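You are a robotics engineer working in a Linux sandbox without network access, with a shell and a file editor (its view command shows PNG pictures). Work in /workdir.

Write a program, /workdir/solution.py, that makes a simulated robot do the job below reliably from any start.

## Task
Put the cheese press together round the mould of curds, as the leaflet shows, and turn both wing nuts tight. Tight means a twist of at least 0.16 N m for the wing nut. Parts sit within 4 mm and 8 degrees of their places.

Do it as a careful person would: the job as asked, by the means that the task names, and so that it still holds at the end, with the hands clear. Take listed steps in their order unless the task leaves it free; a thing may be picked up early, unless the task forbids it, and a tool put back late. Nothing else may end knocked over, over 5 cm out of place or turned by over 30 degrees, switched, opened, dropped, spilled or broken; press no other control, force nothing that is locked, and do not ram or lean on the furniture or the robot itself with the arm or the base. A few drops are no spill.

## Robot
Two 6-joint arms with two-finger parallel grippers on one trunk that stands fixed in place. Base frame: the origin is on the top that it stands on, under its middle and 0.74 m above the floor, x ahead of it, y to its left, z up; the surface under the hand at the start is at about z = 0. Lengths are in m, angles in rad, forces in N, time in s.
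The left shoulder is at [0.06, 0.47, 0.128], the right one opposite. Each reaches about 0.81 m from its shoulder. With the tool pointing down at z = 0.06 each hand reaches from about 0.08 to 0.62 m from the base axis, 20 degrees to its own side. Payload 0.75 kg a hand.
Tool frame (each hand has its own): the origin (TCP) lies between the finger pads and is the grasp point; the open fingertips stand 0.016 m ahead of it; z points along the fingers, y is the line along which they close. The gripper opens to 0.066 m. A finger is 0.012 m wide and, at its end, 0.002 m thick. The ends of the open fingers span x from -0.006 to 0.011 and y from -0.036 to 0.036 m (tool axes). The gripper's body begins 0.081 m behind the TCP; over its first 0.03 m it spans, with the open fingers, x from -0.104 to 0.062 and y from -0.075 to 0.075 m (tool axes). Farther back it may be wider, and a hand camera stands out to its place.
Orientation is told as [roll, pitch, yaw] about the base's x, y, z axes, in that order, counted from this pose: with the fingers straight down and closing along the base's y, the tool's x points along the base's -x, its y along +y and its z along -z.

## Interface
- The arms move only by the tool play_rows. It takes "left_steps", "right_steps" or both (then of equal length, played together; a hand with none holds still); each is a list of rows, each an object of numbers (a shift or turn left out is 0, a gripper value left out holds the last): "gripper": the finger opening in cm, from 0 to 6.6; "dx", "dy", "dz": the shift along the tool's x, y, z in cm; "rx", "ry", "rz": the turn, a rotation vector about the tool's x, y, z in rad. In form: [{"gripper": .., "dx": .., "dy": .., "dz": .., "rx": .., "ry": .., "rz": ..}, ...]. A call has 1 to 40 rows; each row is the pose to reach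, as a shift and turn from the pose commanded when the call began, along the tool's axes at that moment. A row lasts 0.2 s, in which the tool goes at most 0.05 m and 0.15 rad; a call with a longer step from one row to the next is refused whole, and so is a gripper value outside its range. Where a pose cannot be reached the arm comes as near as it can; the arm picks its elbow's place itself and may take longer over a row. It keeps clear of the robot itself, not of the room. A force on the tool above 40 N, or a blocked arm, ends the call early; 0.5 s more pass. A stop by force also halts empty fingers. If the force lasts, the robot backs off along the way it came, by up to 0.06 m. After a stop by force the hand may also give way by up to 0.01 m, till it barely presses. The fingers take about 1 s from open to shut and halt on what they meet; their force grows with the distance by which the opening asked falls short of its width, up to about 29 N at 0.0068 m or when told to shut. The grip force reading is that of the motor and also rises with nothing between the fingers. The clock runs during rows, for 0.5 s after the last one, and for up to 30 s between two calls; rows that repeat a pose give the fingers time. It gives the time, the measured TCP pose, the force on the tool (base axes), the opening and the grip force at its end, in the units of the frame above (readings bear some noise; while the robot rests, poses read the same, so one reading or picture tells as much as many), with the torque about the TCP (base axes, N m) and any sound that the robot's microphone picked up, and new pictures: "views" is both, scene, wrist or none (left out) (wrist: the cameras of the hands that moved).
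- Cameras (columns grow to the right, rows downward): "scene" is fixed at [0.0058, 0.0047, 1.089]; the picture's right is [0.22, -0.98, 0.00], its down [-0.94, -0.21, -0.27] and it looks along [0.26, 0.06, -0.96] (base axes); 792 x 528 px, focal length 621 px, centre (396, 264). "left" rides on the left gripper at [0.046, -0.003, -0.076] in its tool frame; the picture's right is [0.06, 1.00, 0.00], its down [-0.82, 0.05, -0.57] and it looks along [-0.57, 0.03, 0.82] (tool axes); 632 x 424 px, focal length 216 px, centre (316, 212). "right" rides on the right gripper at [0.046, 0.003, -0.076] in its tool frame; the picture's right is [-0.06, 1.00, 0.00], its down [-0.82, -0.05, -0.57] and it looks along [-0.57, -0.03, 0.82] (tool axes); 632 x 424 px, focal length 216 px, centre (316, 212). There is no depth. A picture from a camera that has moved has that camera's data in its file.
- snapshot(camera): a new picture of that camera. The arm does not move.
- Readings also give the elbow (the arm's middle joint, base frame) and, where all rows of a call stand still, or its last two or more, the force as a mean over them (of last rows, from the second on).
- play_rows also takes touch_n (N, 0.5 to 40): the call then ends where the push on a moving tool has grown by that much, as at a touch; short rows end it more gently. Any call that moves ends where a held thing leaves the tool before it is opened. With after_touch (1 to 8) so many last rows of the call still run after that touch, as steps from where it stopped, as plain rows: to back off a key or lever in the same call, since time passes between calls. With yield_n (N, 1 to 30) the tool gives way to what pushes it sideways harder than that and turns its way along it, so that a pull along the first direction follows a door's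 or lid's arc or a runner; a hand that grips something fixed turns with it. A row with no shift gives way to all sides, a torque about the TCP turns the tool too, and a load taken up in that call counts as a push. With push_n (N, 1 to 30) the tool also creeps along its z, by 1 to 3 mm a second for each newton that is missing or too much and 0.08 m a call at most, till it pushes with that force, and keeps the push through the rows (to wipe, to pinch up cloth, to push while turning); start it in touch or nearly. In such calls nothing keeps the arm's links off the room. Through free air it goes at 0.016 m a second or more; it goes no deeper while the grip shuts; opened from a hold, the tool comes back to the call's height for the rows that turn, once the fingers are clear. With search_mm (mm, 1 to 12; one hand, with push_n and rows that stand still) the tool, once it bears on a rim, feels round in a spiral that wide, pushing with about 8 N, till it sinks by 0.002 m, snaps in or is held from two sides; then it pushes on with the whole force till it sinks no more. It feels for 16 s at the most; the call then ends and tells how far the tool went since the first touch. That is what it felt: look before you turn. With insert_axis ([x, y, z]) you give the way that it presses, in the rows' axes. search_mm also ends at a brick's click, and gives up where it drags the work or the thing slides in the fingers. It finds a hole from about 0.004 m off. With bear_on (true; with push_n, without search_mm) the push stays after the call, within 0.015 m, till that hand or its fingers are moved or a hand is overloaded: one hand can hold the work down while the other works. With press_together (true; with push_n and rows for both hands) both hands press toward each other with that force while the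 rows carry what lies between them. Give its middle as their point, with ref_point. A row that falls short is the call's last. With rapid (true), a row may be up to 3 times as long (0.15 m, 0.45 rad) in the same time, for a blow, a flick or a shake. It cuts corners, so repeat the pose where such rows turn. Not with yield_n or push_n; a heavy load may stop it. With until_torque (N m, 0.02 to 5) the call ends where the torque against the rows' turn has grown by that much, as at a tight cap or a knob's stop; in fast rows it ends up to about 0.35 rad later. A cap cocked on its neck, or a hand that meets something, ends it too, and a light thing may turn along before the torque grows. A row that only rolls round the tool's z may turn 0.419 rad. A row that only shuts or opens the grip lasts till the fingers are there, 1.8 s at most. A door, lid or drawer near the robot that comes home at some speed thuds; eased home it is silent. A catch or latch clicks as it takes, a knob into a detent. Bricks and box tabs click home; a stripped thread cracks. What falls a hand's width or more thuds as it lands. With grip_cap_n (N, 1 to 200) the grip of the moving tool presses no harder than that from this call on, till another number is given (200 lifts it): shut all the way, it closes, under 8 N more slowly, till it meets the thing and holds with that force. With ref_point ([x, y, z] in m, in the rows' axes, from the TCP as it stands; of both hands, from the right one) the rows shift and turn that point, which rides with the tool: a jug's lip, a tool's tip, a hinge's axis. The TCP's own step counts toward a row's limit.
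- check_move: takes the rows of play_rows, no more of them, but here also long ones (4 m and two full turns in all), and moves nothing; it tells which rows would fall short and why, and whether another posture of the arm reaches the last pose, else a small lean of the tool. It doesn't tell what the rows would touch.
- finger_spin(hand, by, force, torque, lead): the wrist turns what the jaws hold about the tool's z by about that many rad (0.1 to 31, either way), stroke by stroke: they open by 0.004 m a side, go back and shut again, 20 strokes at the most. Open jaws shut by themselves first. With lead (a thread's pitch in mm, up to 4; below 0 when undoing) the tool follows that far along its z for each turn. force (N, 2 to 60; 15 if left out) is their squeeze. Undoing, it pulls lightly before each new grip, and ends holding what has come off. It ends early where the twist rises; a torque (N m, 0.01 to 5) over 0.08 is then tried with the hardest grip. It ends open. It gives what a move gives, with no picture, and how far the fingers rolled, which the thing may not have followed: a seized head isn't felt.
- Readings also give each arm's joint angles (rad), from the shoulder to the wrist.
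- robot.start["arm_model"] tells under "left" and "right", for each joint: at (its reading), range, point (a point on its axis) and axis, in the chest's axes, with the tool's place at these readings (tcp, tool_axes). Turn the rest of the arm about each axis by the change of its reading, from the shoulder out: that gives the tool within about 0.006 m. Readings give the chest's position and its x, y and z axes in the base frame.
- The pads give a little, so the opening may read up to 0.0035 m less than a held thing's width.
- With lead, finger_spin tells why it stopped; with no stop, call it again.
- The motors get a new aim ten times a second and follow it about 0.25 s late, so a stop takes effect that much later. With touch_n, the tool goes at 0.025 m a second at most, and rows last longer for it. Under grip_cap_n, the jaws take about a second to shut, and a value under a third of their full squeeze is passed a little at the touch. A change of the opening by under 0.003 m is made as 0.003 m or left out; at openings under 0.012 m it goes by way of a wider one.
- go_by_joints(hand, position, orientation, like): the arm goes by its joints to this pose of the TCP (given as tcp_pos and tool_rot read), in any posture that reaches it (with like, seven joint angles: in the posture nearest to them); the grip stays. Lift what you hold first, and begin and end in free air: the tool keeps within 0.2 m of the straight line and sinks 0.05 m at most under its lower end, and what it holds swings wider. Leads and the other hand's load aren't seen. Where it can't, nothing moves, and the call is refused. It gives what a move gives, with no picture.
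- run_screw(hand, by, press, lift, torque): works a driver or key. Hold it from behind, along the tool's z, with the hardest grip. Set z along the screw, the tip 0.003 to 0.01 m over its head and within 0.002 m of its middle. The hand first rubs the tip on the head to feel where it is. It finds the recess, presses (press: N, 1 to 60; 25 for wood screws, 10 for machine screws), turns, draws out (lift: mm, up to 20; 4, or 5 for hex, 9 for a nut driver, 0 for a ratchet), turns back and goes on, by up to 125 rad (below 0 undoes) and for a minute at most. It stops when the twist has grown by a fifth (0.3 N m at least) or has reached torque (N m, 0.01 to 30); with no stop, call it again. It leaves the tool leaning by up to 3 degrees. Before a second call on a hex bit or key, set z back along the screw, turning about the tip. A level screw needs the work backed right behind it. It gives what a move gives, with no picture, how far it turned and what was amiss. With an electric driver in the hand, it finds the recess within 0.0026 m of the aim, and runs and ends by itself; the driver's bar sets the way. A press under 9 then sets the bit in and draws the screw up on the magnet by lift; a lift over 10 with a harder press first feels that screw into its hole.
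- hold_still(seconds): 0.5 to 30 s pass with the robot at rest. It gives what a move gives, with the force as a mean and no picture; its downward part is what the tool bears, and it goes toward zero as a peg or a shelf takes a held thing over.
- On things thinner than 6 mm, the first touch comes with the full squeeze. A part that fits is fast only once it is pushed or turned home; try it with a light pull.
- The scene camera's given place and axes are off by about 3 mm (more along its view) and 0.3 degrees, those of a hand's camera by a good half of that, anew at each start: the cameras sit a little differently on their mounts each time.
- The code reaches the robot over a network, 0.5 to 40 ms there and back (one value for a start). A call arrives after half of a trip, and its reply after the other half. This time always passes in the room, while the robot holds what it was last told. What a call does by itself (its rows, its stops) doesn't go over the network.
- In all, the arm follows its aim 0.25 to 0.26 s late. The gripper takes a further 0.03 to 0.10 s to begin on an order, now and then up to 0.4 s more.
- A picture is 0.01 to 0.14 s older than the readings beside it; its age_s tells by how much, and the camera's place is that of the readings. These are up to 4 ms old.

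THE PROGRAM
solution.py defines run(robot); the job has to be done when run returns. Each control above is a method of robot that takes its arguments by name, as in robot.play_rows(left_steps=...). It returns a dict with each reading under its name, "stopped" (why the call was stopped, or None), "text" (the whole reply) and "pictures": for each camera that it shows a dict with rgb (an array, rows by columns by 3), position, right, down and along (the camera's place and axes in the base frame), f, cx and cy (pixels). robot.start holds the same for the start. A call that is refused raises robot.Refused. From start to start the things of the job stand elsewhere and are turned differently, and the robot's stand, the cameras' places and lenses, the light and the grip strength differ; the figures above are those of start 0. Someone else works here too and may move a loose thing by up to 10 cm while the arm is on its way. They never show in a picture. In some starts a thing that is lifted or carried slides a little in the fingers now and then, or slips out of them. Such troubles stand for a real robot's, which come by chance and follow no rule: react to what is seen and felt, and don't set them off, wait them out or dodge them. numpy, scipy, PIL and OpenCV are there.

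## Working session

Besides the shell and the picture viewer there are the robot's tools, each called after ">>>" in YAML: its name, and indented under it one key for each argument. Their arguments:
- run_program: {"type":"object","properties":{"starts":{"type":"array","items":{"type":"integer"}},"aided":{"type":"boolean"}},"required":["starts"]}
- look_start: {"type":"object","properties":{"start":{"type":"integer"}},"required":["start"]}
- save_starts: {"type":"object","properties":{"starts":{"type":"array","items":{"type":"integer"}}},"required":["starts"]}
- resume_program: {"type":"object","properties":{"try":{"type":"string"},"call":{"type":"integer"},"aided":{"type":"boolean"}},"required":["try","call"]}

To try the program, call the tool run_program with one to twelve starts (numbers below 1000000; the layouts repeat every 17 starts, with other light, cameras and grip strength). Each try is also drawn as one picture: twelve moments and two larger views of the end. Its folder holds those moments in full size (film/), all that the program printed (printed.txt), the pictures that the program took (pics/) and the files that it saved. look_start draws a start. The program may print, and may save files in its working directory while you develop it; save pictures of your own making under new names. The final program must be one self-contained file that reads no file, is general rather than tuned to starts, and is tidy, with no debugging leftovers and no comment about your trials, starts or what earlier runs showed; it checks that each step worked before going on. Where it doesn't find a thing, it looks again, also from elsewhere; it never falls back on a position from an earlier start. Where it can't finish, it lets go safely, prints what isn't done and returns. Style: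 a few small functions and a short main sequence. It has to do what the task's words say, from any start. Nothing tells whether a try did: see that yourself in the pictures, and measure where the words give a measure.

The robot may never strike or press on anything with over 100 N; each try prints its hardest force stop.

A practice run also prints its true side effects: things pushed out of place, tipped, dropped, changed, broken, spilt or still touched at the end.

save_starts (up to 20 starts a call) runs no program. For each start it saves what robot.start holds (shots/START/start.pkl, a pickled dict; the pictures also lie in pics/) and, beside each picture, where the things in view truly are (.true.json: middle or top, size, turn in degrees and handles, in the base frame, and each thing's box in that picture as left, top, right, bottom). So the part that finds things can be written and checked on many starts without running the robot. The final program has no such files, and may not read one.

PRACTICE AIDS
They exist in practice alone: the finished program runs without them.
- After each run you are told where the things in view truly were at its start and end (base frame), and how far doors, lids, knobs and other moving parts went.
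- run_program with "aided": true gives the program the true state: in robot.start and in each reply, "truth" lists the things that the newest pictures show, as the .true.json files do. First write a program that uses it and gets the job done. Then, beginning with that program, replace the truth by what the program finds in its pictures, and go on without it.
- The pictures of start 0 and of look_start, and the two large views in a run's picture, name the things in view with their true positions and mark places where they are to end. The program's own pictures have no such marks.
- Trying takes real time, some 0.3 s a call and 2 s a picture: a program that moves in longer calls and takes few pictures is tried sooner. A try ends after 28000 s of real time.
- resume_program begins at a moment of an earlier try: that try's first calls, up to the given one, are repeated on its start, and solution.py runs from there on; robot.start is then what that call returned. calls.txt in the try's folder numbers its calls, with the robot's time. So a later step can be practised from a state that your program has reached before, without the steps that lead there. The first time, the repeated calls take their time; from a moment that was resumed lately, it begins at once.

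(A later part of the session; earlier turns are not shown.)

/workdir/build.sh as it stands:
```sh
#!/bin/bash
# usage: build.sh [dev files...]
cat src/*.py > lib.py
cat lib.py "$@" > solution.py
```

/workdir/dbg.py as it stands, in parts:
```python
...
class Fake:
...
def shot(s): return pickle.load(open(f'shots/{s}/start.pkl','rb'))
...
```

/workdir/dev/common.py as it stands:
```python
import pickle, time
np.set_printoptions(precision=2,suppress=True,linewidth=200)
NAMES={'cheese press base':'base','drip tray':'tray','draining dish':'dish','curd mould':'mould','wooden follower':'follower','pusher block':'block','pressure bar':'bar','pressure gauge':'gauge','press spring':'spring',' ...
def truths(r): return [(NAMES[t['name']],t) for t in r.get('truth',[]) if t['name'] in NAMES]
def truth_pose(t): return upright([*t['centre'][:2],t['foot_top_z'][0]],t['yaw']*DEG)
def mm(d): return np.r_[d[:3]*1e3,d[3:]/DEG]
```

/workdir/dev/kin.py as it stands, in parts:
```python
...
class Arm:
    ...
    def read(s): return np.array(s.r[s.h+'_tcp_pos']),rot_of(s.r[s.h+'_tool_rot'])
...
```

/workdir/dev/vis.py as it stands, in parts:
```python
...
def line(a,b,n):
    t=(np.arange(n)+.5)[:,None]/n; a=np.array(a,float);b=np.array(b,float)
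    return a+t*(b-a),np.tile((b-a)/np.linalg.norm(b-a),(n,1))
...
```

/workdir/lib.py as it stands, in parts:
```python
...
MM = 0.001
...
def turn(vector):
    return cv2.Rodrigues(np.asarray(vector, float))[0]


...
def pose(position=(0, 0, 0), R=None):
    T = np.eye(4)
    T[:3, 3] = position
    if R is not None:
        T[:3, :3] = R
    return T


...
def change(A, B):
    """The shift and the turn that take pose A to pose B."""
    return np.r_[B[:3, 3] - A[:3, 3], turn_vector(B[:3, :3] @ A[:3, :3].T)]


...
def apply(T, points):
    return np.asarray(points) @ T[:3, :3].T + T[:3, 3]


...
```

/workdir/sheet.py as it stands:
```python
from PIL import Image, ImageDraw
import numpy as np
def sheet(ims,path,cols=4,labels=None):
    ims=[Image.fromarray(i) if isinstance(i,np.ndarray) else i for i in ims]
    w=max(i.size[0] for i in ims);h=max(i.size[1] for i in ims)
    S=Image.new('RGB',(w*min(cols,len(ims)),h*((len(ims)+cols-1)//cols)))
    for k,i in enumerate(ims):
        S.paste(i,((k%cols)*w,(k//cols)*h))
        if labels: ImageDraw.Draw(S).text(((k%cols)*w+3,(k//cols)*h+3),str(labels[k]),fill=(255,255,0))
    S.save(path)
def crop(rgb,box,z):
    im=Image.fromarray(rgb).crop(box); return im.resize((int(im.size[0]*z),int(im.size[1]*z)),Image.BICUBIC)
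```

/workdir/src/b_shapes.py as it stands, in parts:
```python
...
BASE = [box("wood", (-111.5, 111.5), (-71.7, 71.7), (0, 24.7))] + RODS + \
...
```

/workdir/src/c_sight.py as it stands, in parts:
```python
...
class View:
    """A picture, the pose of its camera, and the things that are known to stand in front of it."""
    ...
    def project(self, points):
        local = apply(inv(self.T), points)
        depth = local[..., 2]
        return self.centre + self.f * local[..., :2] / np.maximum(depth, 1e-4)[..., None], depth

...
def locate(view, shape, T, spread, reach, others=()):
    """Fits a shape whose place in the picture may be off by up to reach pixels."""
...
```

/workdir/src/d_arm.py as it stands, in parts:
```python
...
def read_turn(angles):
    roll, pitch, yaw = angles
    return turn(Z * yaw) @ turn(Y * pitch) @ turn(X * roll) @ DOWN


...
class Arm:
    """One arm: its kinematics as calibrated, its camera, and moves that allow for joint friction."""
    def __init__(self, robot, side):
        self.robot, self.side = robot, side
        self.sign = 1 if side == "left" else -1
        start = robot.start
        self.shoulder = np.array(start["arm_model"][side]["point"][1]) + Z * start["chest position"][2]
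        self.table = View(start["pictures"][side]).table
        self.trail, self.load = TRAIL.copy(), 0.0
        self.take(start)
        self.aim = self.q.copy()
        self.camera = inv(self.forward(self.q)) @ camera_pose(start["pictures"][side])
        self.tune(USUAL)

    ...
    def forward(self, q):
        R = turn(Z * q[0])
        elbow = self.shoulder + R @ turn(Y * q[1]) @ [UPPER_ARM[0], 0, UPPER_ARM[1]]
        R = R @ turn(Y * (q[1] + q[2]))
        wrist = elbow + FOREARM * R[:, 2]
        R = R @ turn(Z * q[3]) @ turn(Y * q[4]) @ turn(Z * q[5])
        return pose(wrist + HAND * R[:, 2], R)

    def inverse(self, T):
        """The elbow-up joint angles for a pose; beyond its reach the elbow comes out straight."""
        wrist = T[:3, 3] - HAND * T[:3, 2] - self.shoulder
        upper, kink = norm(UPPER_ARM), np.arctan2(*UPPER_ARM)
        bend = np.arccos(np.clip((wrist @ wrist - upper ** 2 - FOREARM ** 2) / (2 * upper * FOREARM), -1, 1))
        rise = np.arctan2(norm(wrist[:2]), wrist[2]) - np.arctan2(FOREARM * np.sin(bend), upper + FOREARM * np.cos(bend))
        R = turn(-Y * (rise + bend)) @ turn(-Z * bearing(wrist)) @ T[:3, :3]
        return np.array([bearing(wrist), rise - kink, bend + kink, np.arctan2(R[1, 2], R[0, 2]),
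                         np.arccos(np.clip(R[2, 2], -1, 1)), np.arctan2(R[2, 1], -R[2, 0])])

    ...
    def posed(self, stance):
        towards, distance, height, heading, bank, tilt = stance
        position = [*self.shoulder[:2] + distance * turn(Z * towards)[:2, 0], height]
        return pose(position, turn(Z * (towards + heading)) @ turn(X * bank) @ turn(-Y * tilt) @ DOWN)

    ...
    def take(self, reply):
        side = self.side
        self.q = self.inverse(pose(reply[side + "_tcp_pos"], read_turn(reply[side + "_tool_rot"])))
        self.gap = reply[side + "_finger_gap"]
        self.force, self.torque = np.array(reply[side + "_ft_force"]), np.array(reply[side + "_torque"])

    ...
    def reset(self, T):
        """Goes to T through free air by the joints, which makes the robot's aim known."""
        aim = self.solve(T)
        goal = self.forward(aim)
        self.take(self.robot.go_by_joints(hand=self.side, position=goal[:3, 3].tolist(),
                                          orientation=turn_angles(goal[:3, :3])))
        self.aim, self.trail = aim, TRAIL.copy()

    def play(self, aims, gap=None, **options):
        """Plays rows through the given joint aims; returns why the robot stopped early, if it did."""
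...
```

```bash
cd /workdir && head -13 runs/006_start13/printed.txt; sed -n 60,75p runs/006_start13/calls.txt | cut -c1-260
```

```text
left go miss [ 3.26  1.76  1.98 -0.09 -0.16  0.18] seen [-20.9  -13.51   3.82  -1.05   2.01   1.04] 0.54 189
left go miss [-3.94 -2.56 -0.64 -0.13  0.57 -0.3 ] seen [ -0.63 -24.93  25.28  -3.98   1.4    1.35] 0.72 306
left go miss [ 2.62 -0.15  1.49  0.12 -0.34  0.35] seen [ 1.89  2.74 -0.99  0.06  0.18  0.25] 0.81 224
left go miss [ 0.35 -2.18 -3.57  0.38  0.36 -0.27] seen [-1.43 -0.37  2.15 -0.13  0.25 -0.14] 0.72 274
left go miss [ 1.92  3.21  3.47 -0.65 -0.2   0.38] seen [-0.59  0.77 -0.    0.05 -0.14  0.15] 0.78 329
left go miss [-1.48 -2.97 -1.49  0.04  0.7  -0.3 ] seen [-0.11  1.24 -0.09  0.11  0.22 -0.11] 0.70 262
left go miss [ 0.23  1.86  4.31 -0.14 -0.47  0.1 ] seen [-0.1   0.35  0.73 -0.06 -0.02  0.1 ] 0.79 336
left go miss [ 0.33 -1.41 -4.13  0.77  0.21  0.11] seen [ 3.38 -2.63 -3.18 -0.92 -1.38 -0.12] 0.73 252
right go miss [-1.92 -1.15  2.09  0.05  0.24 -0.01] seen [-15.84   5.94   7.41   1.56   1.12   2.54] 0.83 228
right go miss [ 0.96 -0.62 -0.05  0.13 -0.18  0.1 ] seen [ 0.15  1.68  0.3   0.12 -0.08 -0.11] 0.77 287
right go miss [ 0.36  2.03  0.9   0.42 -0.25 -0.14] seen [-0.62 -0.08  0.4   0.1   0.17 -0.08] 0.83 315
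right go miss [ 0.86  1.54 -2.59 -0.28  0.27  0.12] seen [-3.03 -0.32 -0.76  0.32  0.21  0.04] 0.77 269
right go miss [ 3.08 -3.19  1.87  0.16 -0.   -0.31] seen [-0.5  -1.   -0.19 -0.04  0.14  0.1 ] 0.77 310
60 95.7 s snapshot
61 97.7 s play_rows
62 100.2 s play_rows
63 102.0 s play_rows
64 102.7 s play_rows
65 103.6 s play_rows
66 104.3 s play_rows
67 105.1 s play_rows
68 105.8 s play_rows
69 105.8 s snapshot
70 109.4 s play_rows
71 109.5 s snapshot
72 114.8 s play_rows
73 114.9 s snapshot
74 118.5 s play_rows
75 118.5 s snapshot
```

```bash
cd /workdir && cat > dev/e6.py <<'E'
def run(robot):
    a=Arm(robot,'left'); log=[]
    def step(tag,d,rows=1):
        s=a.aim.copy(); a.play([s+d*(k+1)/rows for k in range(rows)]); log.append((tag,a.aim.copy(),a.q.copy(),a.force.copy()))
    for k,st in enumerate([[-.5,.45,.2,0,0,0],[0,.3,.16,.8,0,.3]]):
        a.reset(a.posed(st)); log.append((f'{k}reset',a.aim.copy(),a.q.copy(),a.force.copy()))
        one=np.array([1,1,-1,1,1,1.])*1e-3
        for size,n in((2,18),(-2,24),(6,8),(-6,8),(1,2)):
            for i in range(n): step(f'{k}all{size}',one*size)
        for i in range(3): step(f'{k}hold',one*0)
        for d,rows in((60,1),(-60,1),(60,6),(-60,6),(60,20),(-60,20)):
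            step(f'{k}big{d}/{rows}',one*d,rows); step(f'{k}hold',one*0)
    pickle.dump(log,open('log.pkl','wb'))
E
./build.sh dev/common.py dev/e6.py
```

```text
(no output)
```

>>> run_program:
  starts: [13]
  aided: true

```text
start 13: the program ran to its end; ended at 136 s after 152 calls; force stops 0; side effects: none; picture: runs/007_start13/film.png
truly, at the start (base frame, m): cheese press base middle [0.232, 0.035, 0.1], turned -92.0 degrees; drip tray middle [0.34, 0.264, 0.007], turned -81.0 degrees; draining dish middle [0.325, 0.507, 0.011], turned -119.0 degrees; curd mould middle [0.219, -0.18, 0.035], turned -62.0 degrees; wooden follower middle [0.405, -0.248, 0.015], turned -94.0 degrees; pusher block middle [-0.025, -0.196, 0.017], turned -179.0 degrees; pressure bar middle [0.116, 0.055, 0.01], turned -91.0 degrees; pressure gauge middle [0.305, 0.375, 0.036], turned -90.0 degrees; press spring middle [0.35, 0.065, 0.015], turned 24.0 degrees; brass collar middle [0.073, 0.232, 0.004], turned 52.0 degrees; press spring middle [0.176, -0.297, 0.015], turned 87.0 degrees; brass collar middle [0.373, -0.383, 0.004], turned 128.0 degrees; wing nut middle [0.117, 0.324, 0.008], turned -165.0 degrees; wing nut middle [0.253, -0.334, 0.008], turned 48.0 degrees; dairy towel middle [0.58, -0.37, 0.008], turned -82.0 degrees; garden cabbage middle [0.57, -0.83, 0.068], turned -90.0 degrees
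truly, at the end (base frame, m): cheese press base middle [0.232, 0.035, 0.1], turned -92.0 degrees; drip tray middle [0.34, 0.264, 0.007], turned -81.0 degrees; draining dish middle [0.325, 0.507, 0.011], turned -119.0 degrees; curd mould middle [0.219, -0.18, 0.035], turned -62.0 degrees; wooden follower middle [0.405, -0.248, 0.015], turned -94.0 degrees; pusher block middle [-0.025, -0.196, 0.017], turned -179.0 degrees; pressure bar middle [0.116, 0.055, 0.01], turned -91.0 degrees; pressure gauge middle [0.305, 0.375, 0.036], turned -90.0 degrees; press spring middle [0.35, 0.065, 0.015], turned 24.0 degrees; brass collar middle [0.073, 0.232, 0.004], turned 52.0 degrees; press spring middle [0.176, -0.297, 0.015], turned 87.0 degrees; brass collar middle [0.373, -0.383, 0.004], turned 128.0 degrees; wing nut middle [0.117, 0.324, 0.008], turned -165.0 degrees; wing nut middle [0.253, -0.334, 0.008], turned 48.0 degrees; dairy towel middle [0.58, -0.37, 0.008], turned -82.0 degrees; garden cabbage middle [0.57, -0.83, 0.068], turned -90.0 degrees
```

```bash
cd /workdir && cat > an19.py <<'E'
from dbg import *
L=pickle.load(open(sorted(glob.glob('runs/*/log.pkl'))[-1],'rb'))
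im=np.full((900,1800,3),255,np.uint8)
for k in '01':
    S=[e for e in L if e[0][0]==k]; A=np.array([e[1] for e in S]);Q=np.array([e[2] for e in S]); a0=A[0]
    for j in range(6):
        ox,oy=(j%3)*600,(j//3)*225+int(k)*450; sg=-1 if j==2 else 1
        for V,c in((A,(0,0,0)),(Q,(255,0,0))):
            P=np.c_[ox+10+np.arange(len(V))*7.5,oy+160-sg*(V[:,j]-a0[j])*2200].astype(int)
            cv2.polylines(im,[P],False,c,1)
            for p in P: cv2.circle(im,tuple(map(int,p)),2,c,-1)
    for e in S[-15:]:
        if k=='0': print(e[0],(e[2]-e[1])*1e3)
Image.fromarray(im).save('v/a.png')
E
python an19.py
```

```text
0hold [ 0.49 25.26  8.13  0.85 -6.47  1.32]
0hold [ 0.49 25.26  8.13  0.85 -6.47  1.32]
0hold [ 0.49 25.26  8.13  0.85 -6.47  1.32]
0big60/1 [-2.46  2.22 27.47 -4.73 -8.66 -3.05]
0hold [-2.16  4.79 23.29 -3.61 -5.12 -2.51]
0big-60/1 [-1.49 31.    7.21  2.78 -2.27  1.35]
0hold [-1.49 29.49 10.13  2.8  -5.68  1.37]
0big60/6 [-3.58  2.88 25.17 -2.87 -7.02 -4.95]
0hold [-3.58  2.89 24.83 -2.87 -6.69 -4.93]
0big-60/6 [ 4.67 33.43 -6.5   0.94  8.04  7.37]
0hold [ 4.56 33.1  -5.65  0.93  7.53  7.27]
0big60/20 [-3.54  7.02 18.23 -4.53 -0.24 -2.74]
0hold [-3.54  7.02 18.23 -4.53 -0.24 -2.74]
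0big-60/20 [ 2.72 34.18 -1.34  4.78  1.11  0.58]
0hold [ 2.52 34.37 -1.62  4.77  1.2   0.39]
```

View /workdir/v/a.png

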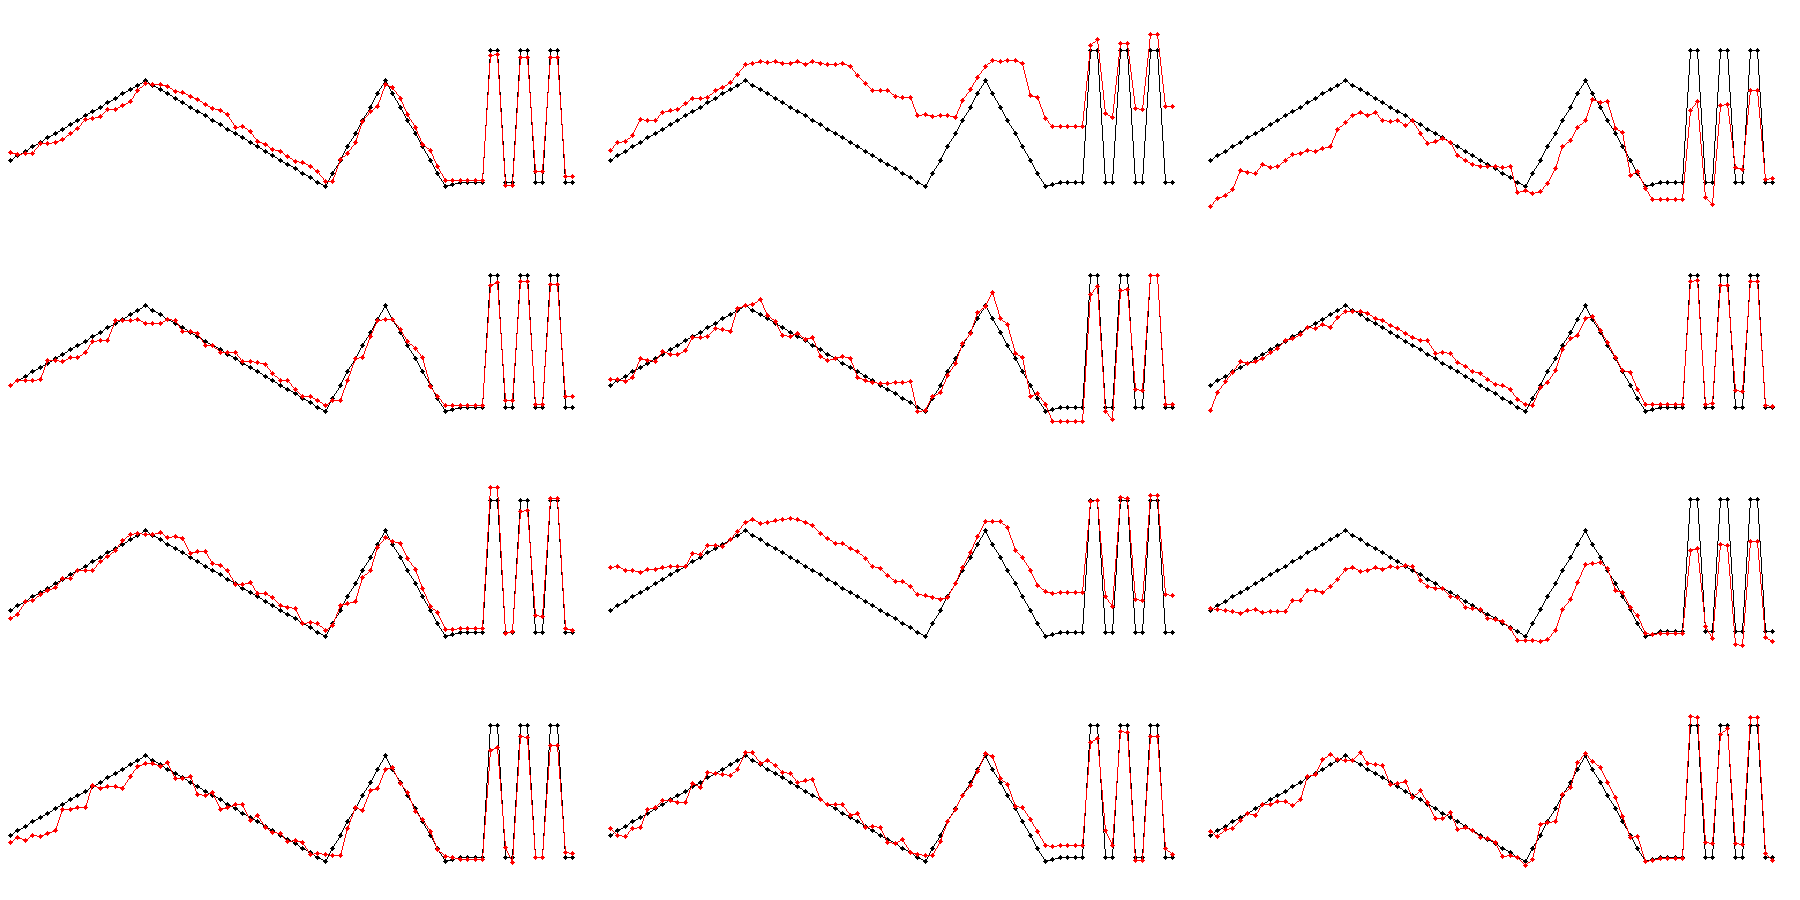

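```bash
cd /workdir && cat > an20.py <<'E'
from dbg import *
np.set_printoptions(precision=2,suppress=True,linewidth=200)
a=Arm(Fake(shot(3)),'left')
L=pickle.load(open('runs/005_start3/log.pkl','rb'))
R=[e['r'] for e in L if 'r' in e and 'left_tcp_pos' in e['r']]
print(len(R),R[5]['left_tcp_pos'],R[5]['left_tool_rot'],R[5]['left_joint angles'])
D=[];C=[]
for r in R[3:45]:
    a.take(r); j=np.array(r['left_joint angles'])[[0,1,3,4,5,6]]*[-1,1,1,-1,1,-1]; D.append(a.q-j); C.append(change(a.forward(j),a.forward(a.q)))
print('pose-q minus joint reading mrad: mean',np.mean(D,0)*1e3,'sd',np.std(D,0)*1e3); print('cart',np.mean(C,0)*1e3,np.std(C,0)*1e3)
L=pickle.load(open('runs/007_start13/log.pkl','rb'))
for k in '01':
    S=[e for e in L if e[0]==k+'all-2']
    E=np.array([change(a.forward(e[1]),a.forward(e[2])) for e in S])*1e3; J=np.array([e[2]-e[1] for e in S])*1e3
    print('diff sd cart',np.diff(E,axis=0).std(0),'joint',np.diff(J,axis=0).std(0))
    if k=='1': print(np.c_[J,E][8:])
E
python an20.py
```

```text
134 [0.2677, 0.1008, 0.2677] [-0.302, -0.361, -1.002] [0.902, -0.005, 0.0, 1.517, 0.347, 1.316, -0.19]
pose-q minus joint reading mrad: mean [-0.02 -0.06 -0.32 -0.09 -0.07 -0.69] sd [0.86 0.84 0.92 1.14 1.15 1.15]
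cart [ 0.05 -0.06  0.15 -0.67 -0.02  0.67] [0.19 0.2  0.29 1.11 1.13 1.03]
diff sd cart [0.52 0.56 0.54 2.29 2.75 0.83] joint [1.39 2.11 3.16 1.92 4.06 1.46]
diff sd cart [0.39 0.63 0.46 3.09 1.49 1.64] joint [2.53 1.47 2.06 3.27 2.92 3.6 ]
[[ 3.24 20.31 -1.67  1.22  7.25 -1.13 -0.22  1.39 -5.63  5.14 24.83  5.98]
 [ 4.28 18.92  2.45 -4.36  0.16  4.25 -0.24  0.55 -6.64 -0.3  22.9   1.42]
 [ 4.16 18.39  3.14 -1.53 -0.23  0.89 -0.25  1.01 -6.54  1.78 21.51  3.65]
 [-0.25 18.33  2.38  2.04  1.81 -4.69 -0.27  0.37 -6.15  4.57 20.8   4.18]
 [ 1.75 20.33  0.38  4.04  3.81 -2.69  0.02  1.33 -6.06  7.3  22.84  4.27]
 [ 4.69 19.73  1.92 -1.44  0.88  2.12 -0.09  1.19 -6.57  2.49 22.92  3.27]
 [ 1.6  20.49  0.42  2.71  3.6  -3.4   0.01  1.04 -6.17  5.96 22.86  5.08]
 [ 3.42 19.58  2.67 -0.68 -0.47 -0.65  0.    0.9  -6.68  2.59 21.5   4.1 ]
 [ 3.47 17.92  1.23 -0.83  1.81  0.14 -0.1   0.95 -5.79  2.66 20.77  4.02]
 [ 1.82 19.02 -0.32  0.53  3.43 -0.98  0.1   0.7  -5.6   4.08 21.4   3.51]
 [ 2.94 17.91  1.87 -0.87 -1.2   0.33  0.3   0.65 -5.91  2.17 18.59  2.54]
 [ 4.75 16.86  0.28  1.42  0.31  0.73  0.51  1.6  -5.02  4.36 17.12  3.76]
 [-0.25 19.03 -0.89  2.64  4.09 -3.89  0.22  0.45 -5.33  5.7  20.49  3.8 ]
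 [ 2.27 18.73  0.53 -0.67  0.23 -1.38  0.43  0.49 -5.74  2.37 19.04  3.82]
 [ 3.82 16.85  3.81  1.56  1.   -0.23 -0.56  1.54 -6.15  5.16 21.    3.87]
 [ 2.8  18.37  1.9   3.05  2.62 -1.78 -0.25  1.48 -5.96  6.62 21.57  4.34]]
```

```bash
cd /workdir && cat > an20.py <<'E'
from dbg import *
np.set_printoptions(precision=2,suppress=True,linewidth=200)
for side,sg in(('left',[-1,1,1,-1,1,-1]),('right',[1,1,1,1,1,1])):
    a=Arm(Fake(shot(3)),side)
    L=pickle.load(open('runs/005_start3/log.pkl','rb'))
    R=[e['r'] for e in L if 'r' in e and 'left_tcp_pos' in e['r'] and e.get('h')==side]
    J=np.array([r[side+'_joint angles'] for r in R])[:,[0,1,3,4,5,6]]*sg; u,i=np.unique(J,axis=0,return_index=True); J=J[i]; R=[R[k] for k in i]
    print(side,len(J),'grid coherence',abs(np.exp(2j*np.pi*J/(2*np.pi/4096)).mean(0)),np.angle(np.exp(2j*np.pi*J/(2*np.pi/4096)).mean(0)))
    G=np.round(J/(2*np.pi/4096))*2*np.pi/4096
    for V in (J,G):
        C=np.array([change(a.forward(j),pose(r[side+'_tcp_pos'],read_turn(r[side+'_tool_rot']))) for j,r in zip(V,R)])*1e3; print(C.mean(0),C.std(0))
    print(a.shoulder*1e3, np.array(shot(3)['chest position'])*1e3, np.array([r['chest position'] for r in R]).std(0)*1e3)
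E
python an20.py
```

```text
left 35 grid coherence [0.11 0.05 0.24 0.11 0.3  0.33] [ 2.69 -2.63 -2.39  2.81 -0.11  2.19]
[ 0.03 -0.07  0.1  -0.81  0.03  0.58] [0.18 0.21 0.34 1.06 1.22 1.12]
[ 0.07 -0.08  0.16 -0.9  -0.19  0.49] [0.24 0.23 0.34 1.23 0.95 1.14]
[ 60.  470.  127.9] [ -0.1   0.  127.9] [0. 0. 0.]
right 35 grid coherence [0.15 0.19 0.31 0.17 0.03 0.14] [-0.17  0.54 -1.51 -3.05 -0.23 -0.65]
[ 0.07  0.03  0.16  0.68 -0.39 -0.84] [0.28 0.25 0.3  1.09 0.98 1.2 ]
[ 0.04  0.08  0.15  0.83 -0.32 -0.76] [0.26 0.25 0.36 1.3  1.01 1.18]
[  60.  -470.   127.9] [ -0.1   0.  127.9] [0. 0. 0.]
```

```bash
cd /workdir && python - <<'E'
s=open('src/d_arm.py').read()
s=s.replace('''        side = self.side
        self.q = self.inverse(pose(reply[side + "_tcp_pos"], read_turn(reply[side + "_tool_rot"])))
''','''        """Takes in the readings; the joint angles are sharpened by the pose, which has other noise."""
        side = self.side
        T = pose(reply[side + "_tcp_pos"], read_turn(reply[side + "_tool_rot"]))
        q = np.delete(reply[side + "_joint angles"], 2) * self.senses
        weight = 1 / np.repeat([0.15 * MM, 1.2e-3, 0.5e-3], [3, 3, 6])
        slopes = np.vstack([self.slopes(q), np.eye(6)]) * weight[:, None]
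        self.q = q + np.linalg.lstsq(slopes, np.r_[change(self.forward(q), T), [0] * 6] * weight)[0]
''')
s=s.replace('''    def inverse(self, T):''','''    def slopes(self, q):
        T = self.forward(q)
        return np.array([change(T, self.forward(q + step)) for step in 1e-5 * np.eye(6)]).T / 1e-5

    def inverse(self, T):''')
s=s.replace('''        start = robot.start
''','''        self.senses = np.array([-self.sign, 1, 1, -self.sign, 1, -self.sign])
        start = robot.start
''')
open('src/d_arm.py','w').write(s)
E
cat > dev/e6.py <<'E'
def run(robot):
    a=Arm(robot,'left'); log=[]
    def step(tag,d,rows=1):
        s=a.aim.copy(); a.play([s+d*(k+1)/rows for k in range(rows)]); log.append((tag,a.aim.copy(),a.q.copy(),a.force.copy()))
    a.reset(a.posed([-.5,.45,.2,0,0,0])); step('0',np.zeros(6))
    for one in (np.array([0,0,0,1,1,1.])*1e-3,np.array([1,0,0,0,0,0.])*1e-3):
        for size,n in((4,3),(.5,14),(-2,10)):
            for i in range(n): step('0',one*size)
    one=np.array([1,1,-1,1,1,1.])*1e-3
    for size,n,rows in((2,18,1),(-2,26,1),(2,26,4)):
        for i in range(n): step('1',one*size,rows)
    pickle.dump(log,open('log.pkl','wb'))
E
./build.sh dev/common.py dev/e6.py; sed -i '/for e in S\[-15:\]/,+1d; s/\*2200/*[5500,3200][int(k)]/; s/oy+160/oy+200/' an19.py
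```

```text
(no output)
```

>>> run_program:
  starts: [13]
  aided: true

```text
start 13: the program ran to its end; ended at 111 s after 126 calls; force stops 0; side effects: none; picture: runs/008_start13/film.png
truly, at the start (base frame, m): cheese press base middle [0.232, 0.035, 0.1], turned -92.0 degrees; drip tray middle [0.34, 0.264, 0.007], turned -81.0 degrees; draining dish middle [0.325, 0.507, 0.011], turned -119.0 degrees; curd mould middle [0.219, -0.18, 0.035], turned -62.0 degrees; wooden follower middle [0.405, -0.248, 0.015], turned -94.0 degrees; pusher block middle [-0.025, -0.196, 0.017], turned -179.0 degrees; pressure bar middle [0.116, 0.055, 0.01], turned -91.0 degrees; pressure gauge middle [0.305, 0.375, 0.036], turned -90.0 degrees; press spring middle [0.35, 0.065, 0.015], turned 24.0 degrees; brass collar middle [0.073, 0.232, 0.004], turned 52.0 degrees; press spring middle [0.176, -0.297, 0.015], turned 87.0 degrees; brass collar middle [0.373, -0.383, 0.004], turned 128.0 degrees; wing nut middle [0.117, 0.324, 0.008], turned -165.0 degrees; wing nut middle [0.253, -0.334, 0.008], turned 48.0 degrees; dairy towel middle [0.58, -0.37, 0.008], turned -82.0 degrees; garden cabbage middle [0.57, -0.83, 0.068], turned -90.0 degrees
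truly, at the end (base frame, m): cheese press base middle [0.232, 0.035, 0.1], turned -92.0 degrees; drip tray middle [0.34, 0.264, 0.007], turned -81.0 degrees; draining dish middle [0.325, 0.507, 0.011], turned -119.0 degrees; curd mould middle [0.219, -0.18, 0.035], turned -62.0 degrees; wooden follower middle [0.405, -0.248, 0.015], turned -94.0 degrees; pusher block middle [-0.025, -0.196, 0.017], turned -179.0 degrees; pressure bar middle [0.116, 0.055, 0.01], turned -91.0 degrees; pressure gauge middle [0.305, 0.375, 0.036], turned -90.0 degrees; press spring middle [0.35, 0.065, 0.015], turned 24.0 degrees; brass collar middle [0.073, 0.232, 0.004], turned 52.0 degrees; press spring middle [0.176, -0.297, 0.015], turned 87.0 degrees; brass collar middle [0.373, -0.383, 0.004], turned 128.0 degrees; wing nut middle [0.117, 0.324, 0.008], turned -165.0 degrees; wing nut middle [0.253, -0.334, 0.008], turned 48.0 degrees; leaflet middle [0.566, 0.048, 0.133], turned -84.0 degrees; dairy towel middle [0.58, -0.37, 0.008], turned -82.0 degrees
```

```bash
cd /workdir && python an19.py
```

```text
(no output)
```

View /workdir/v/a.png

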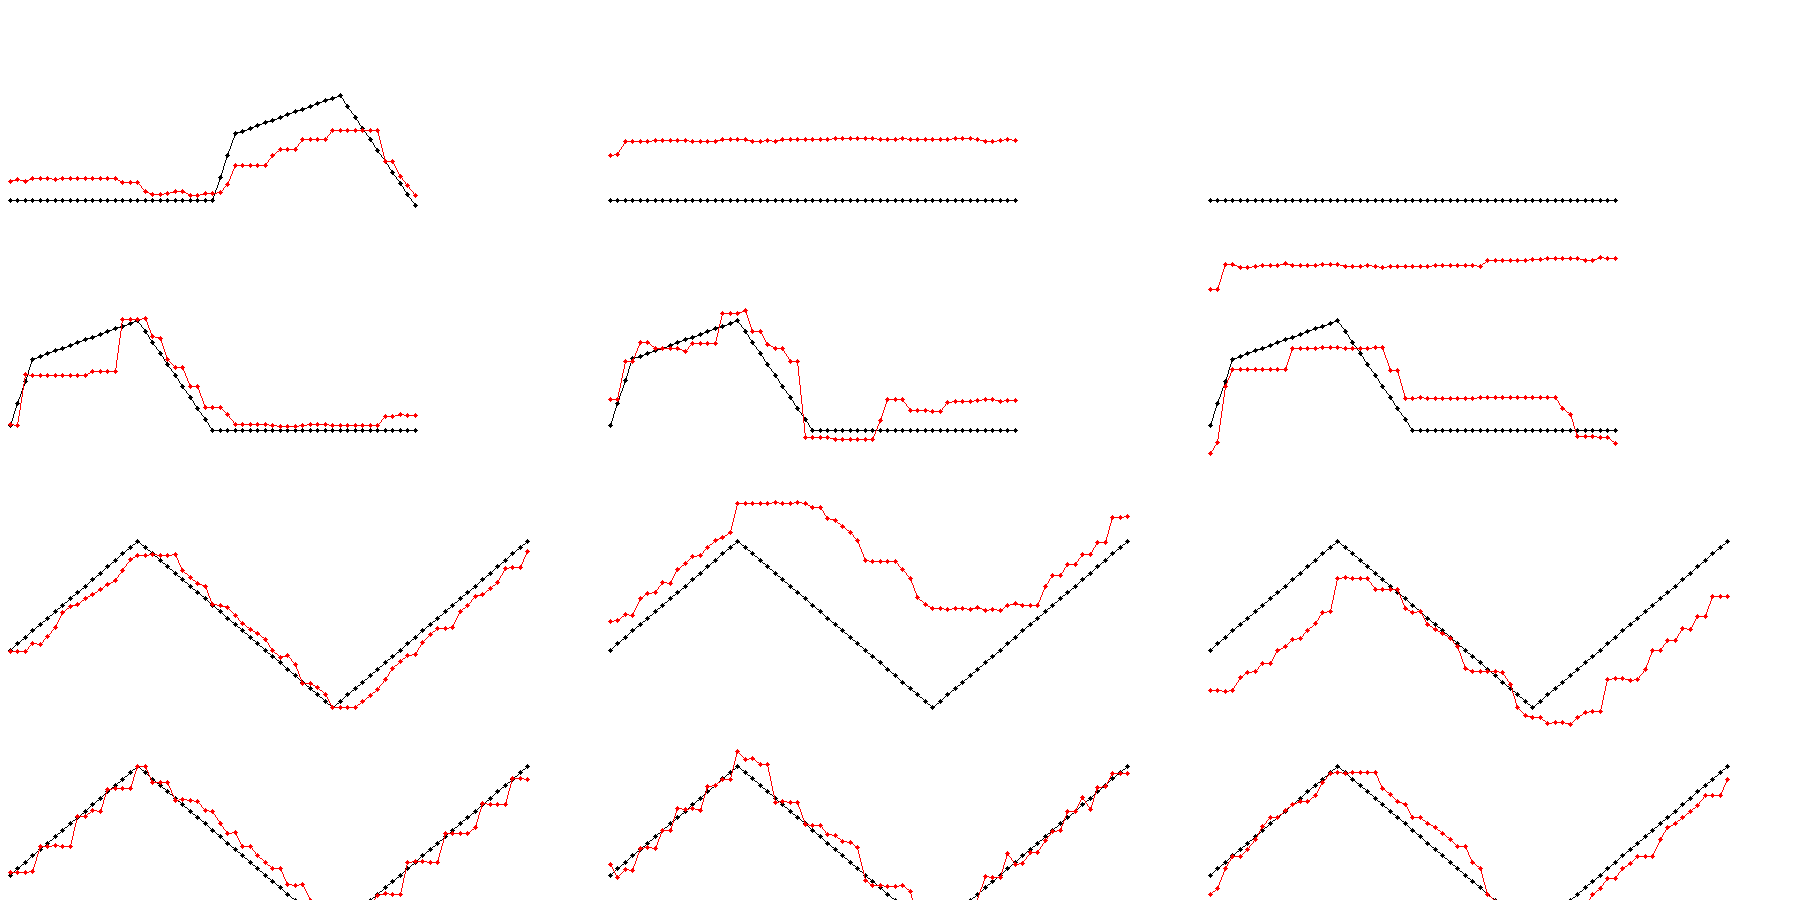

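```bash
cd /workdir && cat > an20.py <<'E'
from dbg import *
np.set_printoptions(precision=1,suppress=True,linewidth=200)
a=Arm(Fake(shot(13)),'left')
L=pickle.load(open('runs/008_start13/log.pkl','rb'))
im=np.full((800,1800,3),255,np.uint8); Rr=turn(Z*.5)
for k in '01':
    S=[e for e in L if e[0]==k]
    E=np.array([change(a.forward(e[1]),a.forward(e[2])) for e in S])*1e3; E=np.c_[E[:,:3]@Rr.T,E[:,3:]@Rr.T]
    A=np.array([change(a.forward(S[0][1]),a.forward(e[1])) for e in S])*1e3; A=np.c_[A[:,:3]@Rr.T,A[:,3:]@Rr.T]
    for j in range(6):
        ox,oy=(j%3)*600,(j//3)*200+int(k)*400
        for V,c in((A[:,j]*(1 if k=='0' else 0),(0,0,0)),(E[:,j]-np.median(E[:,j]),(255,0,0))):
            P=np.c_[ox+10+np.arange(len(V))*8,oy+100-V*(16 if j<3 else 5)].astype(int)
            cv2.polylines(im,[P],False,c,1)
            for p in P: cv2.circle(im,tuple(map(int,p)),2,c,-1)
        cv2.line(im,(ox+2,oy+100),(ox+2,oy+100-(16 if j<3 else 50)),(0,0,255),3)
Image.fromarray(im).save('v/a.png')
E
python an20.py
```

```text
(no output)
```

View /workdir/v/a.png

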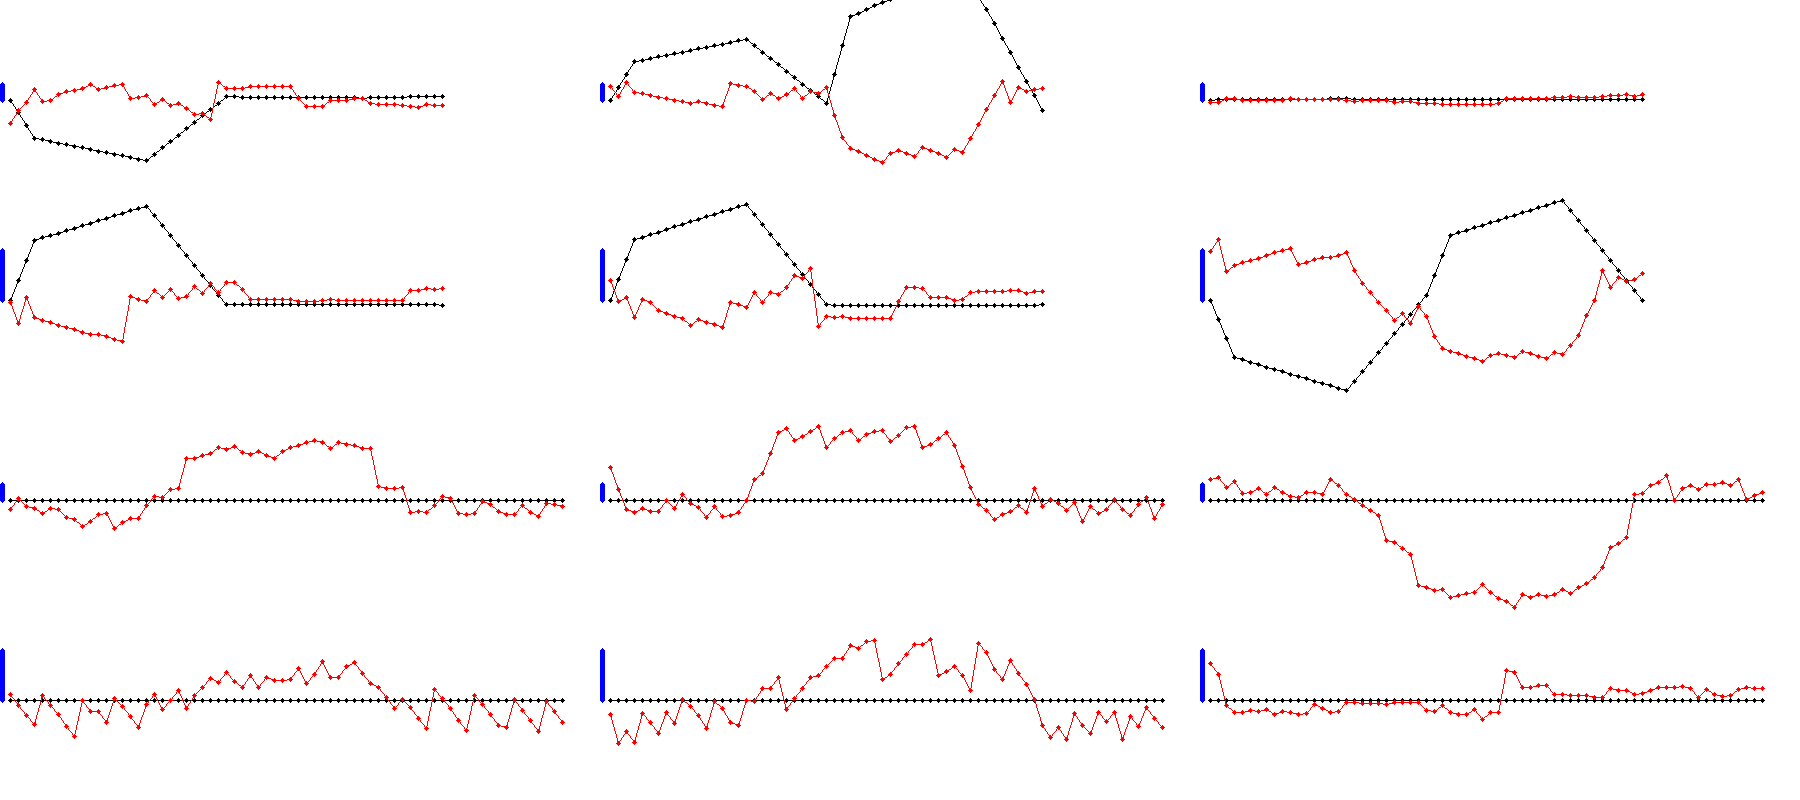

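```bash
cd /workdir
cat > an21.py <<'E'
from dbg import *
L=pickle.load(open('runs/006_start13/log.pkl','rb'))
sc=L[0]; B=[e for e in L if e['tag']=='cal'][0]['B']
v=View(sc['pic']); f=locate(v,BASE,B,[.01,.01,1e-5,1e-5,1e-5,.02],8); print(change(B,f.T)*1e3,f.support)
C=B@inv(f.T)@v.T
H=[e for e in L if e['tag']=='hand']
g=np.stack(np.meshgrid(np.arange(-130,100,2),np.arange(-100,101,2),np.arange(-260,26,2),indexing='ij'),-1)*MM
keep=np.ones(g.shape[:3],bool); ims=[]
for e in H:
    v=View(e['pic'],C); px,d=v.project(apply(e['T'],g.reshape(-1,3))); m=((v.light<95)&(v.a>0.08)|(v.light<45)).astype(np.uint8); m=cv2.morphologyEx(m,cv2.MORPH_CLOSE,np.ones((3,3)))
    u=np.round(px).astype(int).clip(0,v.size-1); k=(m[u[:,1],u[:,0]]>0).reshape(keep.shape)
    keep&=k|((g[...,2]>-.07)&(e['gap']<.03))
    c=v.project(apply(e['T'],[0,0,-.09]))[0].astype(int); im=v.image.astype(np.uint8)
    for p in [(0,0,0),(0,0,-.081),(0,0,-.2),(.062,0,-.081),(-.104,0,-.081)]: cv2.circle(im,tuple(np.round(v.project(apply(e['T'],p))[0]).astype(int).tolist()),1,(255,0,0),-1)
    ims.append(crop(im,(c[0]-110,c[1]-110,c[0]+110,c[1]+110),1.6))
for ax in (1,0,2):
    P=(keep[:,:,:95] if 0 else keep[:,:,60:] if ax==2 else keep).any(ax); im=np.repeat(np.repeat(np.where(P,60,255).astype(np.uint8),3,0),3,1); ims.append(Image.fromarray(im).convert('RGB').resize((im.shape[1]*3//4,im.shape[0]*3//4)))
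sheet(ims,'v/a.png',cols=4)
for z in range(-230,0,10):
    S=g[:,:,(z+260)//2][keep[:,:,(z+260)//2]]*1e3
    if len(S): print(z,'x',S[:,0].min(),S[:,0].max(),'|y| at x=-90,-70,-50,-30,0,30,50:',[int(np.abs(S[abs(S[:,0]-x)<3,1]).max(initial=0)) for x in(-90,-70,-50,-30,0,30,50)])
E
python an21.py
```

```text
[ 1.98 -8.01  1.14 -0.    0.   -2.09] 0.7186780571937561
-210 x 6.0 22.0 |y| at x=-90,-70,-50,-30,0,30,50: [0, 0, 0, 0, 0, 0, 0]
-200 x -20.0 40.0 |y| at x=-90,-70,-50,-30,0,30,50: [0, 0, 0, 0, 24, 14, 0]
-190 x -24.0 36.00000000000001 |y| at x=-90,-70,-50,-30,0,30,50: [0, 0, 0, 0, 30, 14, 0]
-180 x -26.000000000000004 36.00000000000001 |y| at x=-90,-70,-50,-30,0,30,50: [0, 0, 0, 0, 30, 12, 0]
-170 x -32.0 26.000000000000004 |y| at x=-90,-70,-50,-30,0,30,50: [0, 0, 0, 12, 36, 0, 0]
-160 x -34.0 24.0 |y| at x=-90,-70,-50,-30,0,30,50: [0, 0, 0, 14, 40, 0, 0]
-150 x -34.0 16.0 |y| at x=-90,-70,-50,-30,0,30,50: [0, 0, 0, 26, 46, 0, 0]
-140 x -36.00000000000001 20.0 |y| at x=-90,-70,-50,-30,0,30,50: [0, 0, 0, 24, 40, 0, 0]
-130 x -78.0 22.0 |y| at x=-90,-70,-50,-30,0,30,50: [0, 18, 4, 24, 22, 0, 0]
-120 x -98.0 20.0 |y| at x=-90,-70,-50,-30,0,30,50: [26, 24, 14, 30, 20, 0, 0]
-110 x -108.0 20.0 |y| at x=-90,-70,-50,-30,0,30,50: [24, 20, 4, 46, 28, 0, 0]
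-100 x -106.0 48.0 |y| at x=-90,-70,-50,-30,0,30,50: [20, 0, 0, 40, 28, 0, 10]
-90 x -38.0 56.0 |y| at x=-90,-70,-50,-30,0,30,50: [0, 0, 0, 34, 74, 0, 8]
-80 x -34.0 58.0 |y| at x=-90,-70,-50,-30,0,30,50: [0, 0, 0, 10, 72, 4, 10]
-70 x -26.000000000000004 26.000000000000004 |y| at x=-90,-70,-50,-30,0,30,50: [0, 0, 0, 0, 68, 0, 0]
-60 x -26.000000000000004 28.0 |y| at x=-90,-70,-50,-30,0,30,50: [0, 0, 0, 0, 68, 52, 0]
-50 x -26.000000000000004 28.0 |y| at x=-90,-70,-50,-30,0,30,50: [0, 0, 0, 0, 66, 56, 0]
-40 x -22.0 24.0 |y| at x=-90,-70,-50,-30,0,30,50: [0, 0, 0, 0, 62, 0, 0]
-30 x -18.000000000000004 22.0 |y| at x=-90,-70,-50,-30,0,30,50: [0, 0, 0, 0, 50, 0, 0]
-20 x -14.0 16.0 |y| at x=-90,-70,-50,-30,0,30,50: [0, 0, 0, 0, 46, 0, 0]
-10 x -10.0 16.0 |y| at x=-90,-70,-50,-30,0,30,50: [0, 0, 0, 0, 46, 0, 0]
```

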